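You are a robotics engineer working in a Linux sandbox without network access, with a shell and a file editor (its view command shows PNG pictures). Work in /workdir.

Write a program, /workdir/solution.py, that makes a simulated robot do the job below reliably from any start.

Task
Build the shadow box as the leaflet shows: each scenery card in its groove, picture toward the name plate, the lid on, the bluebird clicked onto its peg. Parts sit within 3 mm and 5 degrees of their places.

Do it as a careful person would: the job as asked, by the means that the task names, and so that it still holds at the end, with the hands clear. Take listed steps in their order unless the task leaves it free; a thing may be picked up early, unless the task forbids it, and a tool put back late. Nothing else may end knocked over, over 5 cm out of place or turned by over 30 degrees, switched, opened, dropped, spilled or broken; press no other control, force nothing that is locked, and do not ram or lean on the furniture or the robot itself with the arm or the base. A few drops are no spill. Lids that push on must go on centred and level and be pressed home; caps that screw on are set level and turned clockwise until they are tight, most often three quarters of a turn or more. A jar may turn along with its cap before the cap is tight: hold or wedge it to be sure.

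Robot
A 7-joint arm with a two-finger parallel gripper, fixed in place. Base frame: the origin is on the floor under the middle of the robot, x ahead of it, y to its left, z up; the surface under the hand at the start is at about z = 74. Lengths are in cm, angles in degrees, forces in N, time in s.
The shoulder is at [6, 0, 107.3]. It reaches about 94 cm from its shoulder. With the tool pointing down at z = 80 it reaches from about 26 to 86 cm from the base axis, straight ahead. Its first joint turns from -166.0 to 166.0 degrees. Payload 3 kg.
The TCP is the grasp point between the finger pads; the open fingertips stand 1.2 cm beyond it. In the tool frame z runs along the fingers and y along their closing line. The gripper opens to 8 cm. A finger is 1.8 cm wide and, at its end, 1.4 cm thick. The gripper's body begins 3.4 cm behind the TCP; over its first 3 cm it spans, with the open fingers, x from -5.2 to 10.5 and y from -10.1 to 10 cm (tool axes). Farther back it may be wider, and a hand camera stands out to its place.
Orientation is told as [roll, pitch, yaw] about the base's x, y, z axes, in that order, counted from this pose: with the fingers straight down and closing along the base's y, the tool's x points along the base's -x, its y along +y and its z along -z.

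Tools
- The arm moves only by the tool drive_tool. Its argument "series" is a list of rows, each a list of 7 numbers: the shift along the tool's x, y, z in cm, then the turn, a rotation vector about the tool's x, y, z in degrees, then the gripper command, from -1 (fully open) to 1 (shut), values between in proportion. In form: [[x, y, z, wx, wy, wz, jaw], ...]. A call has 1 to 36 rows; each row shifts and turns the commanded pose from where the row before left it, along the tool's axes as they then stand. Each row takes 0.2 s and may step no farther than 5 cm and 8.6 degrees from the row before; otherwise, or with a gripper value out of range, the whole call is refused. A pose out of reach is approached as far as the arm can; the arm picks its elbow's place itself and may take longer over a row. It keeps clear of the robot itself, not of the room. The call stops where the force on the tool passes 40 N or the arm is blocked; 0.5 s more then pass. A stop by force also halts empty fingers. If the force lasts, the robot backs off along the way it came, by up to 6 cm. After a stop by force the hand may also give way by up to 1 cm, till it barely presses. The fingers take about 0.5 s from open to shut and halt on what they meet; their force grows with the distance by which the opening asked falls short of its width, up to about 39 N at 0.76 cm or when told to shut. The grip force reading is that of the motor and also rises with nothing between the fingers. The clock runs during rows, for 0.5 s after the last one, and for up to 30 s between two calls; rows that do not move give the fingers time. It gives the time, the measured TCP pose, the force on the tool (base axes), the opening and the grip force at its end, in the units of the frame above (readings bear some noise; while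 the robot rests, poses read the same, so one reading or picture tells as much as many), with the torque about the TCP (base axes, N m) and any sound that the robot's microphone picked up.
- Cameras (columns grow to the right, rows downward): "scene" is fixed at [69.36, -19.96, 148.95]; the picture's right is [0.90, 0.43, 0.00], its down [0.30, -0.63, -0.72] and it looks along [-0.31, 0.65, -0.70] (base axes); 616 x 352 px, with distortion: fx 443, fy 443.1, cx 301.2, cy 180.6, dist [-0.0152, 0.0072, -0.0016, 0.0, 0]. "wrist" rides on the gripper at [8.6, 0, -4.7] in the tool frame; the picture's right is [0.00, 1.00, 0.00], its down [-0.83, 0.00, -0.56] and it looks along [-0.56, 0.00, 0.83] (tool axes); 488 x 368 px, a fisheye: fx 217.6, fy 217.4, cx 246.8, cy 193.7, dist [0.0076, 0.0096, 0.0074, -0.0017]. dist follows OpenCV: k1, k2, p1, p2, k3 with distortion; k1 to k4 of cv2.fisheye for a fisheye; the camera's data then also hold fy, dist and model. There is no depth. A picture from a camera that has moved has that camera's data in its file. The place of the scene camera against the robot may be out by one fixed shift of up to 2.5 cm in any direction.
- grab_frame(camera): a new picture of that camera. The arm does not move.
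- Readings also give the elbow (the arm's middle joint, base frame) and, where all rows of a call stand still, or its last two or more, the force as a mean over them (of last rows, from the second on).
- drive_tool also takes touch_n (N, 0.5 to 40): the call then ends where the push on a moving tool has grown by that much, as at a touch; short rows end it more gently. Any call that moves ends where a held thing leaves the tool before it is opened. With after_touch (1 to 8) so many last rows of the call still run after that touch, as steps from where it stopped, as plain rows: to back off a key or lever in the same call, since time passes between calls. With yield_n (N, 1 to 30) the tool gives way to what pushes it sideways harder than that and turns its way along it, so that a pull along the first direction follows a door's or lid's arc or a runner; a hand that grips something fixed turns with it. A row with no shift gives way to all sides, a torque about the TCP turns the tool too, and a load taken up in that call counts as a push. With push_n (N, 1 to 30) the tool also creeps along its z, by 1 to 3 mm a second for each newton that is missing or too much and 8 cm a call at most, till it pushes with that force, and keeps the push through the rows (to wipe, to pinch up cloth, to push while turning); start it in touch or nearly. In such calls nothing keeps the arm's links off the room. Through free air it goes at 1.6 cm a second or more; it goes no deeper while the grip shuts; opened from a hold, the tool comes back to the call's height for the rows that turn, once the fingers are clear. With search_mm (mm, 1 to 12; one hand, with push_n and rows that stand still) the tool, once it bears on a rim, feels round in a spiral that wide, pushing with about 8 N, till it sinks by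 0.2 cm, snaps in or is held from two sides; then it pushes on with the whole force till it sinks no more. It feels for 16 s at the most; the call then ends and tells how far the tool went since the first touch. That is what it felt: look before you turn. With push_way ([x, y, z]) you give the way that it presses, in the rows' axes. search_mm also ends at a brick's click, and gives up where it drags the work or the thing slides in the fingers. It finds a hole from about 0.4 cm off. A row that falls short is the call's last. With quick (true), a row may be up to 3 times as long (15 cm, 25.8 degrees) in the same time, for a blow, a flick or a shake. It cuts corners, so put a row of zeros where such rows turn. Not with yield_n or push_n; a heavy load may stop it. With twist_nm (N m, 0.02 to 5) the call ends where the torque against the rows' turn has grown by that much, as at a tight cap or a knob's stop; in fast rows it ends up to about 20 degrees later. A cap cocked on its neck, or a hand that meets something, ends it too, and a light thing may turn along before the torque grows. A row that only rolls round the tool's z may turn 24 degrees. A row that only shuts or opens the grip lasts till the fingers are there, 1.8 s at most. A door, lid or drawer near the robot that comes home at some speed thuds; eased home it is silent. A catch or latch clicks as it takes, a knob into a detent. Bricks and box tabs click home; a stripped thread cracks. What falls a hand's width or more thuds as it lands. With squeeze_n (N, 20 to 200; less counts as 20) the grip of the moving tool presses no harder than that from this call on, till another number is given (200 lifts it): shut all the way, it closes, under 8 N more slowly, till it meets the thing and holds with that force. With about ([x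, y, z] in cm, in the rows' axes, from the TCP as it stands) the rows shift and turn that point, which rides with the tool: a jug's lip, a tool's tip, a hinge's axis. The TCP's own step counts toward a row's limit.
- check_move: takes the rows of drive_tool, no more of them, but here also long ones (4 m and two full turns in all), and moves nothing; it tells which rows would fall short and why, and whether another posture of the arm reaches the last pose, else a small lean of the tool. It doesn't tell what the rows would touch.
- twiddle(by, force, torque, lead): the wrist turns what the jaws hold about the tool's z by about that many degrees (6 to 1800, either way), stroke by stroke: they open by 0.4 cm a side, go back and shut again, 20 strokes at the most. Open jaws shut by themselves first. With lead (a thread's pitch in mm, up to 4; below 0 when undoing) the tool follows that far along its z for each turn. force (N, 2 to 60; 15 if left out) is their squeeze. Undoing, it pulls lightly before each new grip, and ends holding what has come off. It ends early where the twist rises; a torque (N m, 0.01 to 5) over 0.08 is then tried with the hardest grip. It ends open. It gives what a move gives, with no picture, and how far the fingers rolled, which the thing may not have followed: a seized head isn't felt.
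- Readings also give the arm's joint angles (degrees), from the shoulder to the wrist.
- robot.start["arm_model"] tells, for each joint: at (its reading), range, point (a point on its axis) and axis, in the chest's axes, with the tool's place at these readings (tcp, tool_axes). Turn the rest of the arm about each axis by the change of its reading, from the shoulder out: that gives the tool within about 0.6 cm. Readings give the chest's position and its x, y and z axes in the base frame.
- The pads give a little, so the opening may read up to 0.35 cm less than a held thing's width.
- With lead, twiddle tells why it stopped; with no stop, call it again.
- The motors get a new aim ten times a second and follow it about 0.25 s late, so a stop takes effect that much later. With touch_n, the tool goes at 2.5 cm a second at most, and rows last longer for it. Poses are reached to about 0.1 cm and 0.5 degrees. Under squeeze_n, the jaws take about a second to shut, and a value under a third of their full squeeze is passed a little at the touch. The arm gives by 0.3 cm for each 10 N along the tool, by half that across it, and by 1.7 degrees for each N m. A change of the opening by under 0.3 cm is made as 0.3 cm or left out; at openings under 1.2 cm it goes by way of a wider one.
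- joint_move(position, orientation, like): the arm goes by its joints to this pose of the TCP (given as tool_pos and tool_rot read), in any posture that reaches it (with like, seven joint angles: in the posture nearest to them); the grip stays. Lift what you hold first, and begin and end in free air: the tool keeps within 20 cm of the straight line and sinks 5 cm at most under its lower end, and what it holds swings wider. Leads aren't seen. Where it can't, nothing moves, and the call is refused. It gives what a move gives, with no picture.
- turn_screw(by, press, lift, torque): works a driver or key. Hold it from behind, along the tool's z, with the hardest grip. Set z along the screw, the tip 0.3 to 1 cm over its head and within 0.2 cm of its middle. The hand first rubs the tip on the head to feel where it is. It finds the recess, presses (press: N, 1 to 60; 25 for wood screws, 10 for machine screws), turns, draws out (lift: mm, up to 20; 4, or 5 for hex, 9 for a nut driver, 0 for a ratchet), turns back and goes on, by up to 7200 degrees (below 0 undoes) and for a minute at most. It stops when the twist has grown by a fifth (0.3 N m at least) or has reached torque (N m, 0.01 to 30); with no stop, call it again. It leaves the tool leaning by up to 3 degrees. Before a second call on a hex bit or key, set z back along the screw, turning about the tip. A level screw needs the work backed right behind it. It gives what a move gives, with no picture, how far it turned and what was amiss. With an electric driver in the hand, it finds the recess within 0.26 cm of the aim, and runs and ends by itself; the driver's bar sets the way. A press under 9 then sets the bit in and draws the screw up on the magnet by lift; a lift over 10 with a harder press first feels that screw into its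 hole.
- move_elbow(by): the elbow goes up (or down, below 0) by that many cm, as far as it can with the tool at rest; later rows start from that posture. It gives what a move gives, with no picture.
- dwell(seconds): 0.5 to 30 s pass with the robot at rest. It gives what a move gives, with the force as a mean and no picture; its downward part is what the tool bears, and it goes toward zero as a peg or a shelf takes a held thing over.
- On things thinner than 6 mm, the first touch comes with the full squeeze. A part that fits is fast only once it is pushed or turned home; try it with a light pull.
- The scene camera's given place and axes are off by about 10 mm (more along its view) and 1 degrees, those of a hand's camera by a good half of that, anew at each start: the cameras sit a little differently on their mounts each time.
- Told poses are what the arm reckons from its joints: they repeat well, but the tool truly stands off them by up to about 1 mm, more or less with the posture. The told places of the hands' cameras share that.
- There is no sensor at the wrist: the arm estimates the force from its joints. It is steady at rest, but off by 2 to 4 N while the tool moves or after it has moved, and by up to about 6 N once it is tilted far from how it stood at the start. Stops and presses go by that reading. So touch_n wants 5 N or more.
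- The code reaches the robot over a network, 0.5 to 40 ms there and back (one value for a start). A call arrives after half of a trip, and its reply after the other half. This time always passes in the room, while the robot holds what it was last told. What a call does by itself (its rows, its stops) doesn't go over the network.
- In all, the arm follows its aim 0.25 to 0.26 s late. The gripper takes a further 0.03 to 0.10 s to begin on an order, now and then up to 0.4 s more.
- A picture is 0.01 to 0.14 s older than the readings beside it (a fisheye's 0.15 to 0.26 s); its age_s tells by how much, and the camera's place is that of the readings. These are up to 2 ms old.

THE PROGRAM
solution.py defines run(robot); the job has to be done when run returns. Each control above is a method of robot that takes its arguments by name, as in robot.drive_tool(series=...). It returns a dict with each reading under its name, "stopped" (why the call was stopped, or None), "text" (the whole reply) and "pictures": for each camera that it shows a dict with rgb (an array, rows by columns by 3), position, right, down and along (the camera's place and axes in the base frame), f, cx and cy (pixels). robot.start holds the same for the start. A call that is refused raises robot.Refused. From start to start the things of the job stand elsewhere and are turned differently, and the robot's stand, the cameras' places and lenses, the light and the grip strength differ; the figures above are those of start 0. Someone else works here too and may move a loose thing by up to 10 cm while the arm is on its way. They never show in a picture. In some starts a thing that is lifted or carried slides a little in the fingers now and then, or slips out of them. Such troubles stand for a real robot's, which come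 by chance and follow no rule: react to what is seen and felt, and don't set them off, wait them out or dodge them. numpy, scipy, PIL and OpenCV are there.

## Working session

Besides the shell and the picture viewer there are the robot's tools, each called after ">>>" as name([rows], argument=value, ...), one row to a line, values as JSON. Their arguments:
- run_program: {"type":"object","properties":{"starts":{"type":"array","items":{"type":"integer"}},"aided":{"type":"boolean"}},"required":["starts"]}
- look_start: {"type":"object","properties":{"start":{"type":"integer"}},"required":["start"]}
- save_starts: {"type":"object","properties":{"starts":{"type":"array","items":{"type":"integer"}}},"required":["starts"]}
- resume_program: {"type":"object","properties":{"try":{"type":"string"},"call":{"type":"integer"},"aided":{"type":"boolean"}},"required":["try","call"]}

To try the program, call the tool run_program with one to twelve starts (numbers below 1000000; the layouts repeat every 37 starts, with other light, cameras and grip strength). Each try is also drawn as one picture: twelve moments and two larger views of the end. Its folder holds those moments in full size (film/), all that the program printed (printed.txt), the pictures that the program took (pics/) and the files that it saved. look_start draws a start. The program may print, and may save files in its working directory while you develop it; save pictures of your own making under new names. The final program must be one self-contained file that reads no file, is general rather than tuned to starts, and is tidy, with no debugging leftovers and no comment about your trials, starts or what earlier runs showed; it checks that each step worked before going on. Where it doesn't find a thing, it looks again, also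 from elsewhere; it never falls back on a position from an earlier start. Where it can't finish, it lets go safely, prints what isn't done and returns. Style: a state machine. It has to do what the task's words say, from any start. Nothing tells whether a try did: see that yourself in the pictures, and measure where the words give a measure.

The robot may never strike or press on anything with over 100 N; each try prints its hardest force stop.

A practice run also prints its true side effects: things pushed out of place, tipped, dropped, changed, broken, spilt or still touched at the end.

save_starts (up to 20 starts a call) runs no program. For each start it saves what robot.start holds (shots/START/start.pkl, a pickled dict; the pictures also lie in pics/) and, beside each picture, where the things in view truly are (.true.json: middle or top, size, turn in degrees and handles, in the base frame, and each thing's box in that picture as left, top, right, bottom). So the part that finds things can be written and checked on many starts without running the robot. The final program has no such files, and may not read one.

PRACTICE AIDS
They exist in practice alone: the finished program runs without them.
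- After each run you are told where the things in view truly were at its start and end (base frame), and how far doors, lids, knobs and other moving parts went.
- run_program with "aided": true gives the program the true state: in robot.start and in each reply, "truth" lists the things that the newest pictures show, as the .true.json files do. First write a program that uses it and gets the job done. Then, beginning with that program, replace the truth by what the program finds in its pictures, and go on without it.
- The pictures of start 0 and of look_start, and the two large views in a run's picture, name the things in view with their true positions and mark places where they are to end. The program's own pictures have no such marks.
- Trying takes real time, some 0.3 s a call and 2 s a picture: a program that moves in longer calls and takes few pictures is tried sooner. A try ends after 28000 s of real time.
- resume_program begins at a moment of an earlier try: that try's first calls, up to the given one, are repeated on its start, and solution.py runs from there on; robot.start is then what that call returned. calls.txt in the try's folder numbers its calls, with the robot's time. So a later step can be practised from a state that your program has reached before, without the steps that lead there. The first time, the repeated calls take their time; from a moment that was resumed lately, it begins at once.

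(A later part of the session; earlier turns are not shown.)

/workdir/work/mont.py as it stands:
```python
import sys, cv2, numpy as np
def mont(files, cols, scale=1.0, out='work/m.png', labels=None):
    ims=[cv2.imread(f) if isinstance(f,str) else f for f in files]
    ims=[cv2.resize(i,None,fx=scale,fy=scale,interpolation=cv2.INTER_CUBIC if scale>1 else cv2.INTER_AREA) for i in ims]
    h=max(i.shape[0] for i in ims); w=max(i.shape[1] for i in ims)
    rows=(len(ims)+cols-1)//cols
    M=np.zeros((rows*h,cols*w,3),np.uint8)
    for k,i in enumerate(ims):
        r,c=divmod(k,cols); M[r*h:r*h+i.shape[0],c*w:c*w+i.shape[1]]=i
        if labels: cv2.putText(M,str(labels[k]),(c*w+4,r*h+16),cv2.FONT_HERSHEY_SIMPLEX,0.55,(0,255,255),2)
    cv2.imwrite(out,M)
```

View /workdir/work/c.png

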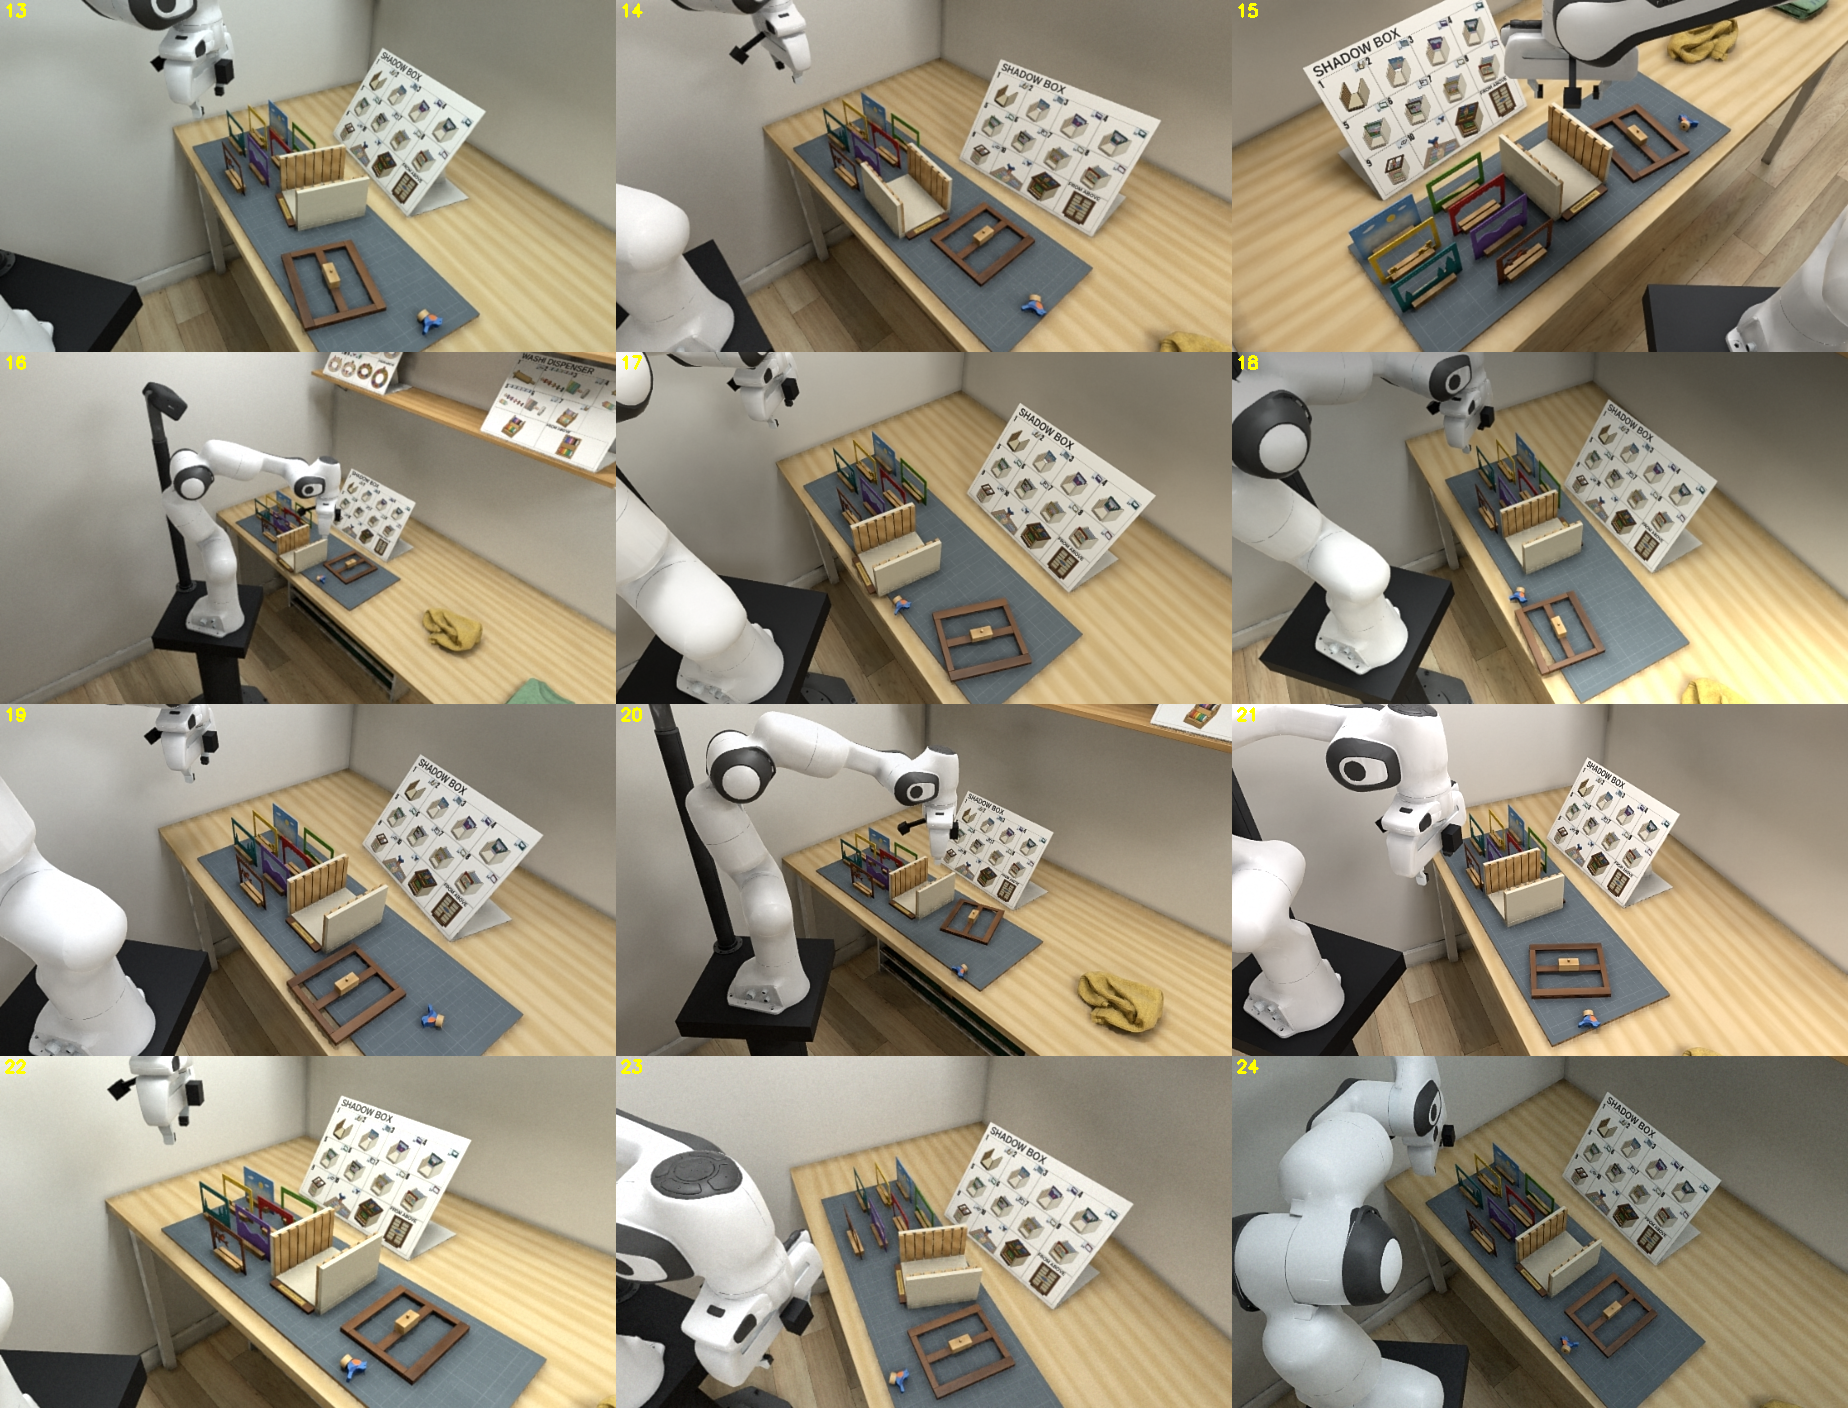

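View /workdir/work/d.png

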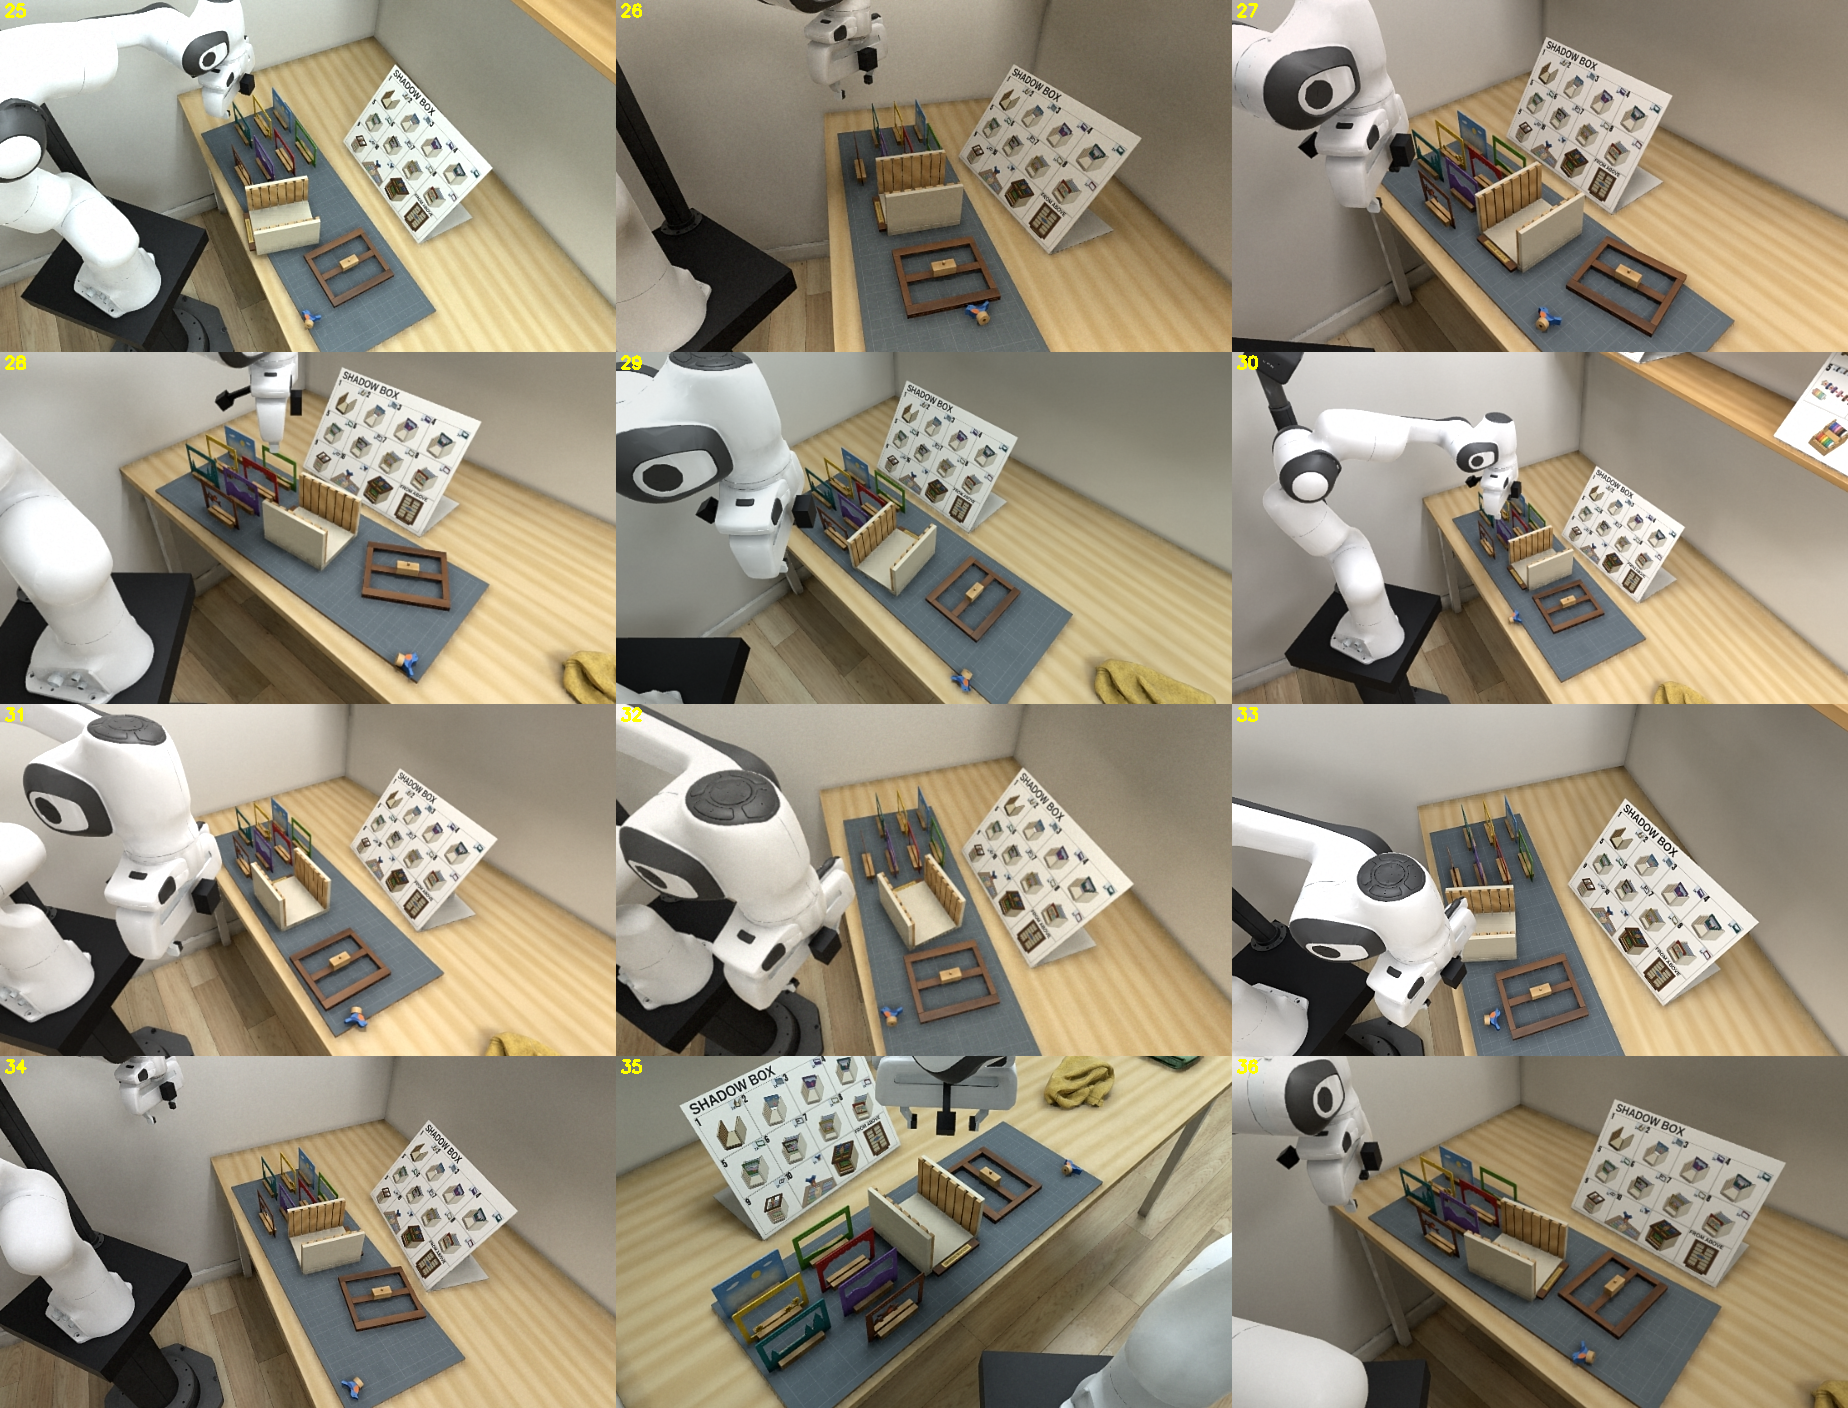

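```bash
cd /workdir; cat shots/1/pics/000_scene.true.json; echo; cat > work/names.py <<'E'
import json, collections
C=collections.Counter()
for i in range(37):
    for c in ('scene','wrist'):
        for t in json.load(open(f'shots/{i}/pics/000_{c}.true.json'))['things']: C[t['name']]+=1
print(C)
E
python3 work/names.py
```

```text
{"time_s": 0.0, "things": [{"name": "shadow box frame", "centre": [43.7, 54.3, 80.7], "size": [15.2, 19.0, 11.7], "yaw": -135.0, "tilt": 0, "foot_top_z": [74.9, 86.6], "box": [300, 140, 374, 217]}, {"name": "blue scenery card", "centre": [19.9, 80.0, 79.9], "size": [13.0, 0.2, 10.0], "yaw": -44.0, "tilt": 0, "foot_top_z": [74.9, 84.9], "box": [300, 99, 310, 139]}, {"name": "purple scenery card", "centre": [21.6, 58.8, 79.9], "size": [13.0, 0.2, 10.0], "yaw": -44.0, "tilt": 0, "foot_top_z": [74.9, 84.9], "box": [271, 125, 282, 172]}, {"name": "teal scenery card", "centre": [10.1, 69.9, 79.9], "size": [13.0, 0.2, 10.0], "yaw": -44.0, "tilt": 0, "foot_top_z": [74.9, 84.9], "box": [263, 103, 272, 145]}, {"name": "green scenery card", "centre": [31.4, 68.9, 79.9], "size": [13.0, 0.2, 10.0], "yaw": -44.0, "tilt": 0, "foot_top_z": [74.9, 84.9], "box": [312, 119, 325, 165]}, {"name": "brown scenery card", "centre": [16.7, 53.7, 79.9], "size": [13.0, 0.2, 10.0], "yaw": -44.0, "tilt": 2, "foot_top_z": [74.9, 84.9], "box": [249, 128, 260, 176]}, {"name": "yellow scenery card", "centre": [15.0, 75.0, 79.9], "size": [13.0, 0.2, 10.0], "yaw": -44.0, "tilt": 0, "foot_top_z": [74.9, 84.9], "box": [281, 100, 291, 142]}, {"name": "red scenery card", "centre": [26.4, 63.7, 79.9], "size": [13.0, 0.2, 10.0], "yaw": -44.0, "tilt": 3, "foot_top_z": [74.9, 84.9], "box": [291, 122, 303, 147]}, {"name": "shadow box lid", "centre": [53.8, 35.3, 77.1], "size": [16.4, 18.4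, 4.4], "yaw": -44.0, "tilt": 0, "foot_top_z": [74.9, 79.3], "box": [290, 215, 384, 286]}, {"name": "wooden bluebird", "centre": [55.3, 11.6, 75.9], "size": [4.8, 2.2, 3.6], "yaw": 137.0, "tilt": 99, "foot_top_z": [74.5, 77.3], "box": [278, 318, 300, 344]}]}
Counter({'shadow box frame': 74, 'blue scenery card': 74, 'purple scenery card': 74, 'teal scenery card': 74, 'green scenery card': 74, 'brown scenery card': 74, 'yellow scenery card': 74, 'red scenery card': 74, 'shadow box lid': 74, 'wooden bluebird': 74, 'shadow box project board': 48, 'shadow box leaflet': 10})
```

```bash
cd /workdir; cat > work/tab.py <<'E'
import json, pickle, numpy as np
for i in range(37):
    T={}
    for c in ('scene','wrist'):
        for t in json.load(open(f'shots/{i}/pics/000_{c}.true.json'))['things']: T[t['name']]=t
    s=pickle.load(open(f'shots/{i}/start.pkl','rb'))
    bl=T['blue scenery card']; a=np.radians(bl['yaw']); R=np.array([[np.cos(a),np.sin(a)],[-np.sin(a),np.cos(a)]])
    c0=np.array(bl['centre'][:2])-R.T@np.array([-34.45,10.5]); yaw=bl['yaw']
    def loc(n):
        if n not in T: return 'none'
        t=T[n]; p=R@(np.array(t['centre'][:2])-c0); return '(%.1f %.1f y%d t%d)'%(p[0],p[1],(t['yaw']-yaw+180)%360-180,t['tilt'])
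    print(i,'B',c0.round(1),yaw,'z',bl['foot_top_z'][0],'sh',s['chest position'][2],'tool',s['tool_pos'],'F',loc('shadow box frame'),'L',loc('shadow box lid'),'Bd',loc('wooden bluebird'),T.get('wooden bluebird',{}).get('foot_top_z'),'Lf',loc('shadow box leaflet'))
    P=[loc(c+' scenery card') for c in 'blue purple teal green brown yellow red'.split()]
    if i<6: print('    ',P)
E
python3 work/tab.py
```

```text
0 B [41.  37.4] -45.0 z 74.9 sh 107.3 tool [32.9, 45.29, 106.62] F (0.1 0.6 y0 t0) L (22.6 5.8 y71 t0) Bd (20.1 -15.1 y92 t102) [74.1, 77.5] Lf (7.2 31.1 y10 t0)
     ['(-34.5 10.5 y0 t0)', '(-18.5 -3.5 y0 t0)', '(-34.5 -3.5 y0 t0)', '(-18.5 10.5 y0 t0)', '(-18.5 -10.7 y0 t2)', '(-34.5 3.5 y0 t0)', '(-18.5 3.3 y0 t3)']
1 B [37.4 48.5] -44.0 z 74.9 sh 107.3 tool [-6.17, 48.18, 112.91] F (0.5 8.5 y-91 t0) L (21.0 1.9 y0 t0) Bd (38.5 -14.1 y-179 t99) [74.5, 77.3] Lf none
     ['(-34.5 10.5 y0 t0)', '(-18.5 -3.6 y0 t0)', '(-34.5 -3.6 y0 t0)', '(-18.5 10.5 y0 t0)', '(-18.5 -10.6 y0 t2)', '(-34.5 3.5 y0 t0)', '(-18.5 3.3 y0 t3)']
2 B [39.1 45.4] -48.0 z 74.9 sh 107.3 tool [14.65, 48.59, 110.48] F (0.2 6.4 y103 t0) L (21.1 2.1 y0 t0) Bd (38.3 1.8 y-66 t99) [74.5, 77.3] Lf none
     ['(-34.5 10.5 y0 t0)', '(-18.4 -3.4 y0 t0)', '(-34.5 -3.5 y0 t0)', '(-18.5 10.6 y0 t0)', '(-18.5 -10.6 y0 t2)', '(-34.4 3.6 y0 t0)', '(-18.4 3.3 y0 t3)']
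3 B [45.3 46.2] -45.0 z 74.9 sh 107.3 tool [37.55, 32.27, 102.31] F (6.2 -4.7 y5 t0) L (26.3 -11.3 y-89 t0) Bd (40.6 -1.9 y-145 t99) [74.5, 77.3] Lf none
     ['(-34.5 10.5 y0 t0)', '(-18.5 -3.5 y0 t0)', '(-34.5 -3.5 y0 t0)', '(-18.4 10.4 y0 t0)', '(-18.5 -10.7 y0 t2)', '(-34.4 3.5 y0 t0)', '(-18.5 3.3 y0 t3)']
4 B [33.9 47.9] -44.0 z 74.9 sh 107.31 tool [49.09, 20.09, 106.34] F (0.0 0.7 y0 t0) L (20.4 -1.6 y102 t0) Bd (42.7 -0.9 y40 t112) [73.4, 77.9] Lf none
     ['(-34.5 10.5 y0 t0)', '(-18.5 -3.4 y0 t0)', '(-34.4 -3.5 y0 t0)', '(-18.5 10.6 y0 t0)', '(-18.4 -10.6 y0 t2)', '(-34.5 3.5 y0 t0)', '(-18.5 3.4 y0 t3)']
5 B [47.2 44.8] -47.0 z 74.9 sh 107.27 tool [40.5, 38.7, 102.7] F (1.8 -8.1 y-175 t0) L (22.3 4.1 y2 t0) Bd (39.7 -4.9 y149 t100) [74.4, 77.3] Lf (-4.5 30.8 y4 t0)
     ['(-34.5 10.5 y0 t0)', '(-18.5 -3.7 y0 t0)', '(-34.5 -3.5 y0 t0)', '(-18.5 10.4 y0 t0)', '(-18.6 -10.7 y0 t2)', '(-34.4 3.5 y0 t0)', '(-18.5 3.1 y0 t3)']
6 B [63.6 -2.4] -92.0 z 74.9 sh 107.31 tool [42.67, 22.6, 103.36] F (1.5 -4.3 y15 t0) L (22.2 -2.7 y-175 t0) Bd (35.9 -8.8 y108 t99) [74.5, 77.3] Lf none
7 B [42.7 41.6] -45.0 z 74.9 sh 107.3 tool [8.13, 46.02, 111.54] F (0.1 0.7 y0 t0) L (19.8 -1.0 y1 t0) Bd (33.9 -10.1 y-93 t99) [74.5, 77.3] Lf none
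8 B [34.  50.4] -47.0 z 74.9 sh 107.31 tool [20.91, 35.99, 109.02] F (-0.1 0.3 y0 t0) L (20.2 -2.3 y-11 t0) Bd (38.9 -1.4 y-170 t99) [74.5, 77.3] Lf none
9 B [27.8 52.4] -45.0 z 74.9 sh 107.3 tool [40.48, 37.53, 102.31] F (-0.0 0.4 y0 t0) L (21.0 1.7 y0 t0) Bd (16.9 -16.4 y-28 t116) [73.5, 77.7] Lf (8.3 29.9 y-5 t0)
10 B [50.2 49.1] -47.0 z 74.9 sh 107.32 tool [19.62, 40.18, 112.44] F (-0.8 -1.3 y173 t0) L (29.0 7.8 y-80 t0) Bd (12.7 -5.4 y154 t99) [74.5, 77.3] Lf none
11 B [51.5 48.5] -45.0 z 74.9 sh 107.28 tool [42.35, 22.75, 107.34] F (0.1 0.5 y0 t0) L (18.7 3.9 y-7 t0) Bd (30.1 -12.5 y111 t99) [74.5, 77.3] Lf none
12 B [48. 38.] -45.0 z 74.9 sh 107.31 tool [46.91, 27.96, 109.21] F (11.2 -3.2 y96 t0) L (42.2 1.4 y-146 t4) Bd (24.2 -16.4 y-70 t103) [73.5, 77.6] Lf none
13 B [42.9 52.6] -45.0 z 74.9 sh 107.3 tool [25.48, 46.38, 105.77] F (-0.2 4.6 y-11 t0) L (22.0 -5.5 y-103 t0) Bd (38.7 5.4 y95 t99) [74.5, 77.3] Lf none
14 B [63.4 -0.5] -89.0 z 74.9 sh 107.31 tool [46.8, 26.09, 106.49] F (0.8 -4.2 y83 t0) L (21.0 1.6 y0 t0) Bd (39.3 -3.0 y34 t99) [74.5, 77.3] Lf none
15 B [39.5 38.3] -47.0 z 74.9 sh 107.31 tool [34.65, 37.92, 104.56] F (0.1 0.6 y0 t0) L (21.4 -3.4 y171 t0) Bd (34.6 -7.7 y105 t99) [74.5, 77.3] Lf (-10.3 31.4 y3 t0)
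16 B [33.6 51.5] -42.0 z 74.9 sh 107.32 tool [42.83, 18.2, 109.0] F (3.4 -9.9 y-5 t0) L (22.6 3.2 y-5 t0) Bd (21.0 -12.8 y136 t99) [74.5, 77.3] Lf none
17 B [37.1 39. ] -44.0 z 74.9 sh 107.31 tool [0.45, 51.19, 105.38] F (-0.2 -8.6 y-8 t0) L (28.8 -4.2 y-23 t0) Bd (11.4 -14.3 y89 t101) [74.2, 77.5] Lf none
18 B [38.9 39.1] -45.0 z 74.9 sh 107.28 tool [18.93, 42.02, 108.17] F (-2.3 -0.4 y179 t0) L (24.2 -11.0 y83 t0) Bd (10.5 -14.7 y48 t102) [74.1, 77.6] Lf none
19 B [42.2 35.5] -44.0 z 74.9 sh 107.3 tool [8.47, 49.27, 105.21] F (0.0 0.7 y0 t0) L (17.3 -9.4 y-180 t0) Bd (32.3 -0.2 y-64 t99) [74.5, 77.3] Lf none
20 B [42.8 42. ] -45.0 z 74.9 sh 107.3 tool [48.31, 19.77, 109.5] F (0.1 0.6 y0 t0) L (20.4 6.0 y-159 t0) Bd (33.6 -14.5 y-5 t103) [74.3, 77.3] Lf none
21 B [41.  49.4] -44.0 z 74.9 sh 107.31 tool [35.56, 14.51, 112.09] F (-2.7 -0.4 y-178 t0) L (25.7 -2.1 y157 t0) Bd (40.6 -5.2 y67 t100) [74.5, 77.3] Lf none
22 B [47.7 42.5] -46.0 z 74.9 sh 107.29 tool [20.7, 46.66, 107.0] F (0.0 0.8 y0 t0) L (21.1 2.3 y0 t0) Bd (20.5 -11.9 y91 t99) [74.5, 77.3] Lf none
23 B [53.9 46.3] -46.0 z 74.9 sh 107.3 tool [47.0, 12.13, 102.88] F (1.7 4.3 y-14 t0) L (21.0 1.6 y0 t0) Bd (22.5 -13.3 y147 t99) [74.5, 77.3] Lf none
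24 B [37.4 46. ] -47.0 z 74.9 sh 107.3 tool [8.33, 53.45, 109.27] F (0.0 0.5 y0 t0) L (21.0 1.8 y0 t0) Bd (20.3 -13.1 y-153 t99) [74.5, 77.3] Lf none
25 B [40.5 36.4] -42.0 z 74.9 sh 107.29 tool [20.91, 39.89, 109.3] F (1.4 -8.4 y-15 t0) L (21.0 2.1 y0 t0) Bd (29.2 -14.0 y-134 t99) [74.5, 77.3] Lf none
26 B [27.7 50.3] -44.0 z 74.9 sh 107.3 tool [15.03, 48.18, 105.39] F (0.0 0.6 y0 t0) L (21.0 1.9 y0 t0) Bd (31.5 5.8 y-84 t99) [74.5, 77.3] Lf none
27 B [40.5 50. ] -45.0 z 74.9 sh 107.3 tool [21.42, 32.23, 104.13] F (0.2 0.9 y0 t0) L (23.3 7.3 y-77 t0) Bd (19.4 -10.7 y-164 t99) [74.5, 77.3] Lf none
28 B [41.8 34.9] -42.0 z 74.9 sh 107.3 tool [36.17, 32.37, 104.05] F (2.0 -0.2 y-86 t0) L (26.8 5.0 y121 t0) Bd (38.5 -14.1 y112 t99) [74.4, 77.3] Lf (2.2 29.6 y-4 t0)
29 B [56.3 45.2] -44.0 z 74.9 sh 107.3 tool [37.42, 21.48, 111.17] F (-1.9 -3.4 y-173 t0) L (21.0 1.6 y0 t0) Bd (32.1 -16.3 y3 t125) [73.5, 77.6] Lf none
30 B [44.9 41.2] -45.0 z 74.9 sh 107.28 tool [37.44, 30.89, 110.67] F (-0.0 0.5 y0 t0) L (19.4 0.8 y175 t0) Bd (15.5 -16.8 y174 t80) [74.0, 76.8] Lf none
31 B [52.9 44.1] -47.0 z 74.9 sh 107.32 tool [47.46, -0.1, 106.76] F (1.9 -4.6 y-89 t0) L (28.3 -4.8 y-178 t0) Bd (41.3 -9.0 y55 t101) [74.1, 77.6] Lf none
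32 B [47.5 42.7] -48.0 z 74.9 sh 107.3 tool [47.68, 8.98, 106.28] F (0.6 -0.1 y-76 t0) L (21.1 2.2 y0 t0) Bd (26.3 -12.6 y-99 t99) [74.5, 77.3] Lf none
33 B [39.  49.7] -45.0 z 74.9 sh 107.31 tool [43.45, 21.74, 102.47] F (0.7 -8.0 y-14 t0) L (21.1 2.3 y0 t0) Bd (23.7 -10.1 y170 t99) [74.5, 77.3] Lf none
34 B [51.9 39.1] -43.0 z 74.9 sh 107.3 tool [1.21, 44.52, 107.06] F (-1.9 1.6 y173 t0) L (19.5 6.4 y167 t0) Bd (36.9 -11.8 y14 t99) [74.5, 77.3] Lf none
35 B [41.5 31.7] -45.0 z 74.9 sh 107.3 tool [37.66, 30.56, 107.43] F (0.1 0.6 y0 t0) L (21.0 2.0 y0 t0) Bd (38.9 -7.8 y86 t99) [74.5, 77.3] Lf none
36 B [37.1 47.4] -43.0 z 74.9 sh 107.31 tool [7.06, 38.69, 103.09] F (1.2 -3.2 y98 t0) L (21.8 3.8 y-5 t0) Bd (26.1 -13.5 y-78 t99) [74.5, 77.3] Lf none
```

>>> look_start(start=15)

```text
time_s: 0.0
tool_pos: [34.65, 37.92, 104.56]
tool_rot: [0.0, 0.0, 0.1]
contact_force: [0.0, 0.0, 0.0]
moment: [0.0, 0.0, 0.0]
width: 8.0
grasp_force: 0.0
joint angles: [52.6, -10.7, 0.3, 134.6, 0.1, 56.0, 52.8]
elbow: [7.3, 1.79, 139.91]
chest position: [0.0, -0.0, 107.31]
chest axes: [[1.0, 0.0, 0.0], [0.0, 1.0, 0.0], [0.0, 0.0, 1.0]]
pictures: runs/003_start15/pics/000_scene.png, runs/003_start15/pics/000_wrist.png
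```

View /workdir/runs/003_start15/pics/000_scene.png

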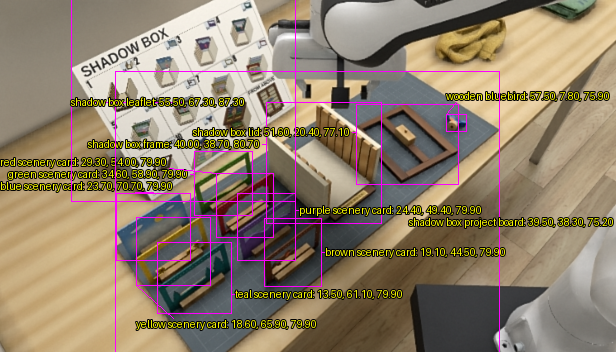

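```bash
cd /workdir; python3 -c "
import sys; sys.path.insert(0,'work')
from mont import *
mont(['shots/15/pics/000_scene.png'],1,3,'work/a.png')
mont(['shots/35/pics/000_scene.png'],1,3,'work/b.png')
"; cat > work/cams.py <<'E'
import pickle, numpy as np
for i in range(37):
    s=pickle.load(open(f'shots/{i}/start.pkl','rb'))
    p=s['pictures']['scene']; w=s['pictures']['wrist']
    print(i,p['position'],p['f'],p['rgb'].shape,'| w',w['f'],w['cx'],w['cy'],w['rgb'].shape,(w['position']-s['tool_pos']).round(2),w['along'],w['model'],list(s['pictures']))
E
python3 work/cams.py
```

```text
0 [ 69.36 -19.96 148.95] 443.0 (352, 616, 3) | w 217.6 246.8 193.7 (368, 488, 3) [-8.57 -0.04  4.76] [ 5.620e-01 -5.000e-04 -8.271e-01] fisheye ['scene', 'wrist']
1 [ 74.15 -16.65 140.17] 333.4 (352, 616, 3) | w 217.6 246.8 193.7 (368, 488, 3) [-8.6  -0.02  4.76] [ 0.5618  0.003  -0.8273] fisheye ['scene', 'wrist']
2 [ 72.67 -40.49 173.81] 471.9 (352, 616, 3) | w 217.6 246.8 193.7 (368, 488, 3) [-8.56 -0.06  4.77] [ 0.5623  0.001  -0.8269] fisheye ['scene', 'wrist']
3 [ 79.48 -15.19 150.15] 334.4 (352, 616, 3) | w 217.6 246.8 193.7 (368, 488, 3) [-8.61 -0.03  4.76] [ 5.616e-01 -1.000e-04 -8.274e-01] fisheye ['scene', 'wrist']
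4 [ 24.58 -23.94 149.27] 471.9 (352, 616, 3) | w 217.6 246.8 193.7 (368, 488, 3) [-8.59 -0.08  4.76] [ 5.620e-01  8.000e-04 -8.271e-01] fisheye ['scene', 'wrist']
5 [ 47.46 -31.05 145.08] 459.4 (352, 616, 3) | w 217.6 246.8 193.7 (368, 488, 3) [-8.57  0.03  4.74] [ 0.5618  0.0014 -0.8273] fisheye ['scene', 'wrist']
6 [-13.42 -68.3  160.84] 471.9 (352, 616, 3) | w 217.6 246.8 193.7 (368, 488, 3) [-8.49 -0.01  4.69] [ 5.602e-01  4.000e-04 -8.284e-01] fisheye ['scene', 'wrist']
7 [ 39.42  -8.02 163.07] 363.1 (352, 616, 3) | w 217.6 246.8 193.7 (368, 488, 3) [-8.54 -0.03  4.71] [ 0.5616  0.0022 -0.8275] fisheye ['scene', 'wrist']
8 [ 69.16  -9.44 146.42] 337.7 (352, 616, 3) | w 217.6 246.8 193.7 (368, 488, 3) [-8.53  0.    4.75] [ 5.627e-01  6.000e-04 -8.267e-01] fisheye ['scene', 'wrist']
9 [ -3.68  46.5  172.79] 430.1 (352, 616, 3) | w 217.6 246.8 193.7 (368, 488, 3) [-8.62  0.03  4.78] [ 0.5608 -0.001  -0.828 ] fisheye ['scene', 'wrist']
10 [ 76.48 -51.53 160.77] 471.9 (352, 616, 3) | w 217.6 246.8 193.7 (368, 488, 3) [-8.58 -0.03  4.77] [ 5.610e-01 -2.000e-04 -8.278e-01] fisheye ['scene', 'wrist']
11 [ 58.35  -9.08 151.7 ] 355.9 (352, 616, 3) | w 217.6 246.8 193.7 (368, 488, 3) [-8.57  0.06  4.78] [ 5.617e-01  5.000e-04 -8.273e-01] fisheye ['scene', 'wrist']
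12 [ 61.27 -37.84 158.36] 442.6 (352, 616, 3) | w 217.6 246.8 193.7 (368, 488, 3) [-8.54  0.02  4.76] [ 5.648e-01 -3.000e-04 -8.252e-01] fisheye ['scene', 'wrist']
13 [ 62.12 -18.01 142.33] 394.1 (352, 616, 3) | w 217.6 246.8 193.7 (368, 488, 3) [-8.54 -0.03  4.76] [ 5.633e-01  1.000e-04 -8.262e-01] fisheye ['scene', 'wrist']
14 [ 20.02 -57.25 147.64] 385.1 (352, 616, 3) | w 217.6 246.8 193.7 (368, 488, 3) [-8.61 -0.04  4.74] [ 0.562  -0.0015 -0.8272] fisheye ['scene', 'wrist']
15 [-23.82  43.82 153.62] 471.9 (352, 616, 3) | w 217.6 246.8 193.7 (368, 488, 3) [-8.58 -0.04  4.75] [ 0.5614  0.0021 -0.8275] fisheye ['scene', 'wrist']
16 [  52.8  -126.47  206.12] 471.9 (352, 616, 3) | w 217.6 246.8 193.7 (368, 488, 3) [-8.53 -0.01  4.77] [ 5.638e-01 -3.000e-04 -8.260e-01] fisheye ['scene', 'wrist']
17 [ 47.21 -21.25 157.94] 381.4 (352, 616, 3) | w 217.6 246.8 193.7 (368, 488, 3) [-8.55 -0.01  4.77] [ 5.633e-01  6.000e-04 -8.262e-01] fisheye ['scene', 'wrist']
18 [ 58.88 -40.4  178.75] 471.9 (352, 616, 3) | w 217.6 246.8 193.7 (368, 488, 3) [-8.55  0.01  4.73] [ 5.639e-01  2.000e-04 -8.258e-01] fisheye ['scene', 'wrist']
19 [ 48.49 -29.81 144.88] 395.5 (352, 616, 3) | w 217.6 246.8 193.7 (368, 488, 3) [-8.59 -0.03  4.76] [ 0.5627 -0.0019 -0.8267] fisheye ['scene', 'wrist']
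20 [ 44.57 -94.13 177.82] 471.9 (352, 616, 3) | w 217.6 246.8 193.7 (368, 488, 3) [-8.6   0.02  4.76] [ 0.563   0.0013 -0.8264] fisheye ['scene', 'wrist']
21 [ 78.86 -46.92 162.87] 471.9 (352, 616, 3) | w 217.6 246.8 193.7 (368, 488, 3) [-8.61 -0.04  4.77] [ 5.612e-01 -2.000e-04 -8.276e-01] fisheye ['scene', 'wrist']
22 [ 45.91 -26.34 133.98] 423.8 (352, 616, 3) | w 217.6 246.8 193.7 (368, 488, 3) [-8.57 -0.01  4.75] [ 5.621e-01 -4.000e-04 -8.272e-01] fisheye ['scene', 'wrist']
23 [ 75.36  -5.9  149.08] 358.7 (352, 616, 3) | w 217.6 246.8 193.7 (368, 488, 3) [-8.62  0.    4.76] [ 0.5635 -0.0009 -0.8261] fisheye ['scene', 'wrist']
24 [ 33.96 -22.24 187.4 ] 471.9 (352, 616, 3) | w 217.6 246.8 193.7 (368, 488, 3) [-8.6   0.02  4.79] [ 0.5629  0.001  -0.8265] fisheye ['scene', 'wrist']
25 [ 61.48 -30.49 187.85] 464.6 (352, 616, 3) | w 217.6 246.8 193.7 (368, 488, 3) [-8.56  0.04  4.77] [ 0.5628  0.     -0.8266] fisheye ['scene', 'wrist']
26 [ 65.04  -7.59 137.46] 376.8 (352, 616, 3) | w 217.6 246.8 193.7 (368, 488, 3) [-8.57 -0.01  4.77] [ 0.5622  0.003  -0.827 ] fisheye ['scene', 'wrist']
27 [ 49.81 -17.65 147.79] 449.6 (352, 616, 3) | w 217.6 246.8 193.7 (368, 488, 3) [-8.57  0.    4.74] [ 0.564  -0.0031 -0.8257] fisheye ['scene', 'wrist']
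28 [ 42.1  -41.35 145.33] 411.0 (352, 616, 3) | w 217.6 246.8 193.7 (368, 488, 3) [-8.59  0.03  4.78] [ 0.5616 -0.0022 -0.8274] fisheye ['scene', 'wrist']
29 [ 56.05 -15.2  154.19] 354.1 (352, 616, 3) | w 217.6 246.8 193.7 (368, 488, 3) [-8.56  0.03  4.77] [ 0.5613  0.0017 -0.8276] fisheye ['scene', 'wrist']
30 [ 77.05 -72.59 194.93] 471.9 (352, 616, 3) | w 217.6 246.8 193.7 (368, 488, 3) [-8.64 -0.01  4.77] [ 5.623e-01  4.000e-04 -8.270e-01] fisheye ['scene', 'wrist']
31 [ 72.74 -28.74 144.56] 350.6 (352, 616, 3) | w 217.6 246.8 193.7 (368, 488, 3) [-8.53 -0.02  4.76] [ 5.610e-01  2.000e-04 -8.278e-01] fisheye ['scene', 'wrist']
32 [ 73.05  -4.66 153.13] 347.3 (352, 616, 3) | w 217.6 246.8 193.7 (368, 488, 3) [-8.56 -0.03  4.77] [ 0.5622  0.0013 -0.827 ] fisheye ['scene', 'wrist']
33 [ 68.26   7.01 161.9 ] 377.0 (352, 616, 3) | w 217.6 246.8 193.7 (368, 488, 3) [-8.59  0.04  4.77] [ 5.638e-01  6.000e-04 -8.259e-01] fisheye ['scene', 'wrist']
34 [ 71.89 -27.96 154.35] 353.6 (352, 616, 3) | w 217.6 246.8 193.7 (368, 488, 3) [-8.62  0.    4.75] [ 5.642e-01  8.000e-04 -8.257e-01] fisheye ['scene', 'wrist']
35 [-23.03  34.85 152.59] 471.9 (352, 616, 3) | w 217.6 246.8 193.7 (368, 488, 3) [-8.55 -0.01  4.79] [ 0.5626 -0.0024 -0.8268] fisheye ['scene', 'wrist']
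36 [ 34.49 -22.4  148.04] 426.7 (352, 616, 3) | w 217.6 246.8 193.7 (368, 488, 3) [-8.55 -0.03  4.75] [ 0.5629 -0.0031 -0.8266] fisheye ['scene', 'wrist']
```

View /workdir/work/a.png

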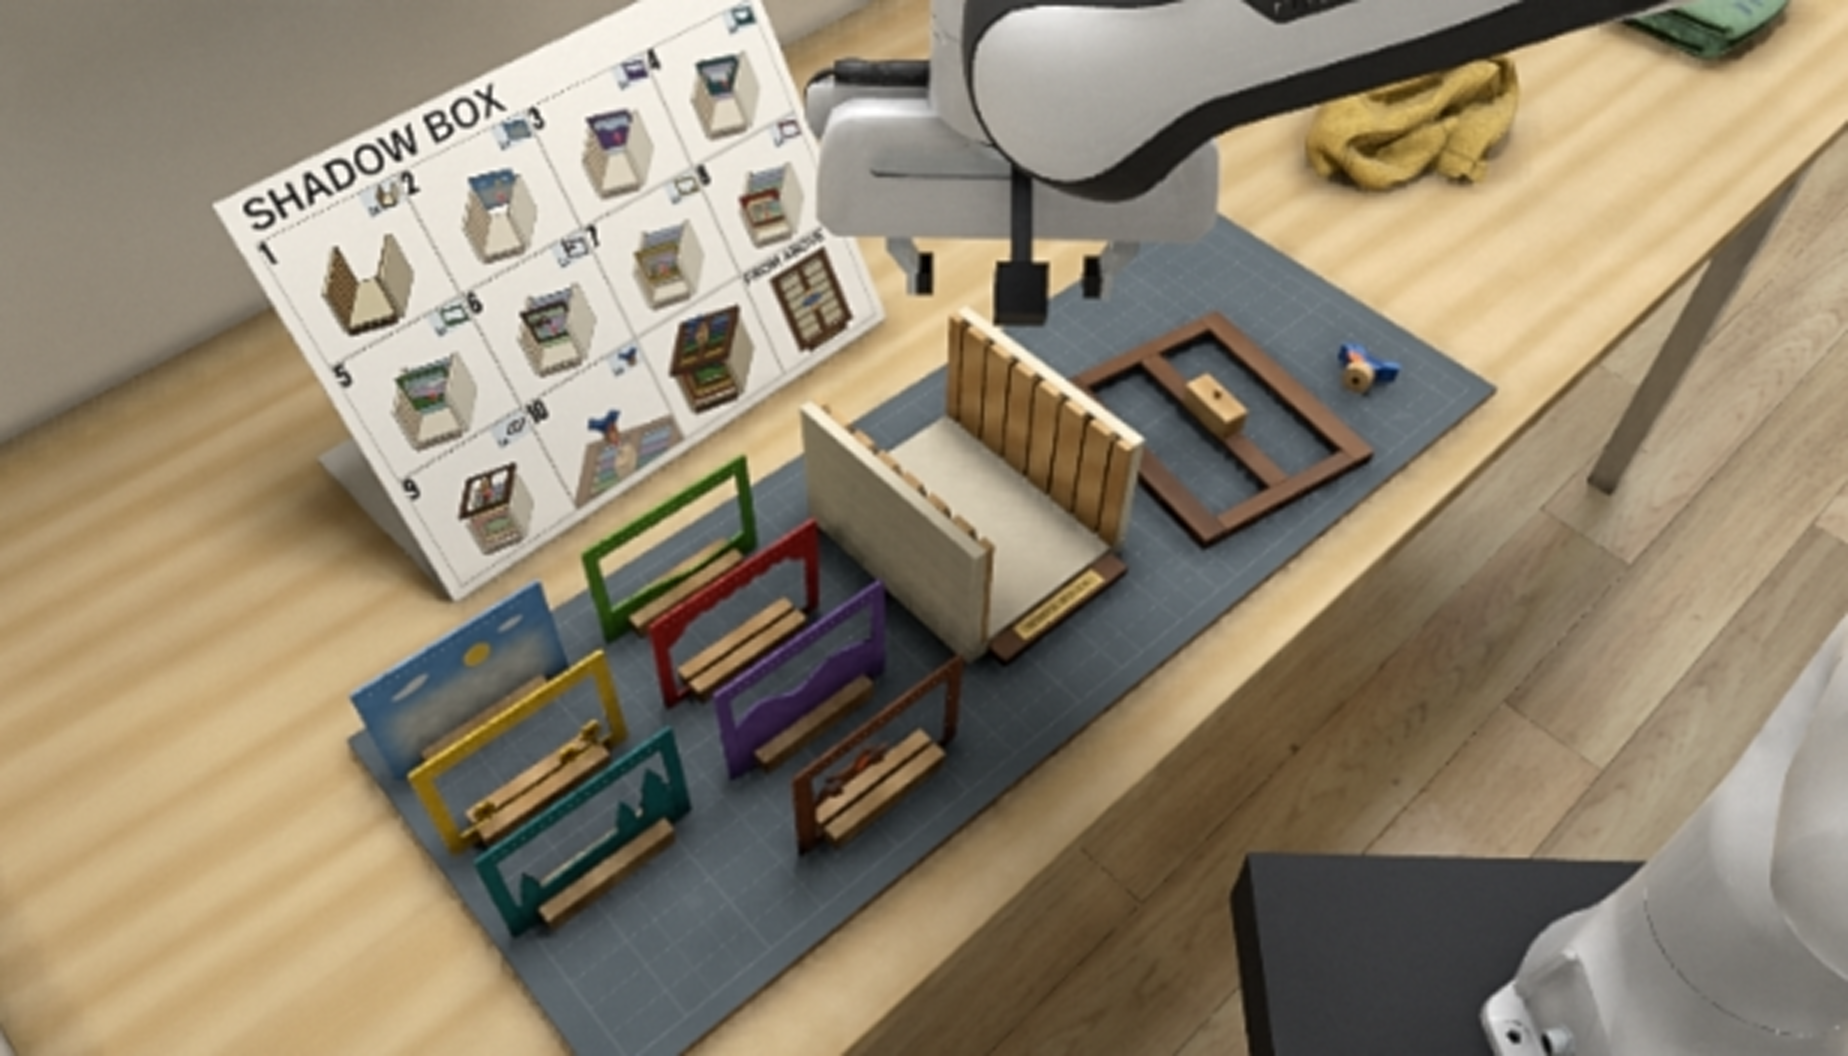

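```bash
cd /workdir; cat > work/base_dev.py <<'E'
import numpy as np, pickle, time
from scipy.spatial.transform import Rotation as Rot
R0=np.diag([-1.,1.,-1.])
def rpy2R(r): return Rot.from_euler('xyz',r,degrees=True).as_matrix()@R0
def R2rpy(R): return Rot.from_matrix(R@R0).as_euler('xyz',degrees=True)
def Rz(a): return Rot.from_euler('z',a,degrees=True).as_matrix()
def Ry(a): return Rot.from_euler('y',a,degrees=True).as_matrix()
def Rx(a): return Rot.from_euler('x',a,degrees=True).as_matrix()
CAM_P=np.array([8.58,0,-4.76]); 
class Arm:
    def __init__(s,robot):
        s.r=robot; s.last=robot.start; s.jaw=-1.; s.shots=[]
    @property
    def p(s): return np.array(s.last['tool_pos'],float)
    @property
    def R(s): return rpy2R(s.last['tool_rot'])
    def rows(s,p0,Ra,p1,Rb,step=3.,turn=7.):
        rv=Rot.from_matrix(Ra.T@Rb).as_rotvec()
        n=int(max(1,np.ceil(np.linalg.norm(p1-p0)/step),np.ceil(np.degrees(np.linalg.norm(rv))/turn)))
        out=[];R=Ra
        for i in range(n):
            out.append([*(R.T@(p1-p0)/n),*np.degrees(rv/n),s.jaw]); R=R@Rot.from_rotvec(rv/n).as_matrix()
        return [[float(v) for v in r] for r in out]
    def drive(s,rows,**k):
        s.last=s.r.drive_tool(series=rows,**k); return s.last
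    def go(s,p,R,step=3.,turn=7.,**k):
        rows=s.rows(s.p,s.R,np.array(p,float),R,step,turn)
        for i in range(0,len(rows),36):
            r=s.drive(rows[i:i+36],**k)
            if r['stopped']: print('STOP',r['stopped']); break
        e=s.p-p; er=np.degrees(Rot.from_matrix(s.R@R.T).as_rotvec())
        print('go',np.round(p,2),'err',e.round(2),er.round(2),'F',s.last['contact_force'],'q',s.last['joint angles'],'t',s.last['time_s'])
        return s.last
    def shot(s,tag,cam='wrist'):
        r=s.r.grab_frame(camera=cam)
        d=dict(r['pictures'][cam]); d['tag']=tag; d['reading']={k:v for k,v in r.items() if k!='pictures'}
        s.shots.append(d); return d
    def save(s): pickle.dump(s.shots,open('shots.pkl','wb'))
    def cam_at(s,c,R): s.go(np.array(c)-R@CAM_P,R)
def truth(r):
    return {t['name']:t for t in r['truth']} if isinstance(r['truth'],list) else r['truth']
E
cat > work/ex1.py <<'E'
def run(robot):
    a=Arm(robot); print(robot.start.keys()); print(robot.start['truth'])
    T=truth(robot.start)
    r=a.drive([[0,0,-1,0,0,0,-1]]); print(r.keys(), r['text'], list(r['pictures']))
    r=robot.grab_frame(camera='wrist'); print(r.keys(), r['text'], list(r['pictures']))
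    # leaflet
    L=T['shadow box leaflet']; c=np.array(L['centre']); y=L['yaw']
    ex=Rz(y)@[1,0,0]; ey=Rz(y)@[0,1,0]
    R=Rz(y+90)@Ry(-20)@R0
    for u,v,h in [(0,-24,20),(-10,-15,14),(0,-15,14),(10,-15,14),(12,-18,7),(3,-18,7),(-5,-18,8)]:
        a.cam_at(c+ex*u+ey*v+[0,0,h],R); a.shot('leaf')
    a.go(a.p+[0,0,10],R)
    F=T['shadow box frame']; c=np.array(F['centre']); y=F['yaw']
    for dy in (90,0):
        R=Rz(y+dy)@R0
        for off,h in [(-8,24),(-8,17),(-2,15)]:
            a.cam_at(c+Rz(y+dy)@[off,0,0]+[0,0,h],R); a.shot('frame')
    a.go(a.p+[0,0,6],R)
    L=T['shadow box lid']; c=np.array(L['centre']); y=L['yaw']
    for dy in (0,-90):
        R=Rz(y+dy)@R0
        for off,h in [(-8,22),(-5,18)]:
            a.cam_at(c+Rz(y+dy)@[off,0,0]+[0,0,h],R); a.shot('lid')
    L=T['wooden bluebird']; c=np.array(L['centre']); y=L['yaw']
    for dy in (-90,0,90):
        R=Rz(y+dy)@R0
        a.cam_at(c+Rz(y+dy)@[-8,0,0]+[0,0,22],R)
        for off,h in [(-8,9),(-2,9)]:
            a.cam_at(c+Rz(y+dy)@[off,0,0]+[0,0,h+(0 if dy==0 else 3)],R); a.shot('bird')
        a.cam_at(c+Rz(y+dy)@[-8,0,0]+[0,0,22],R)
    a.save()
E
cat work/base_dev.py work/ex1.py > solution.py
```

```text
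(no output)
```

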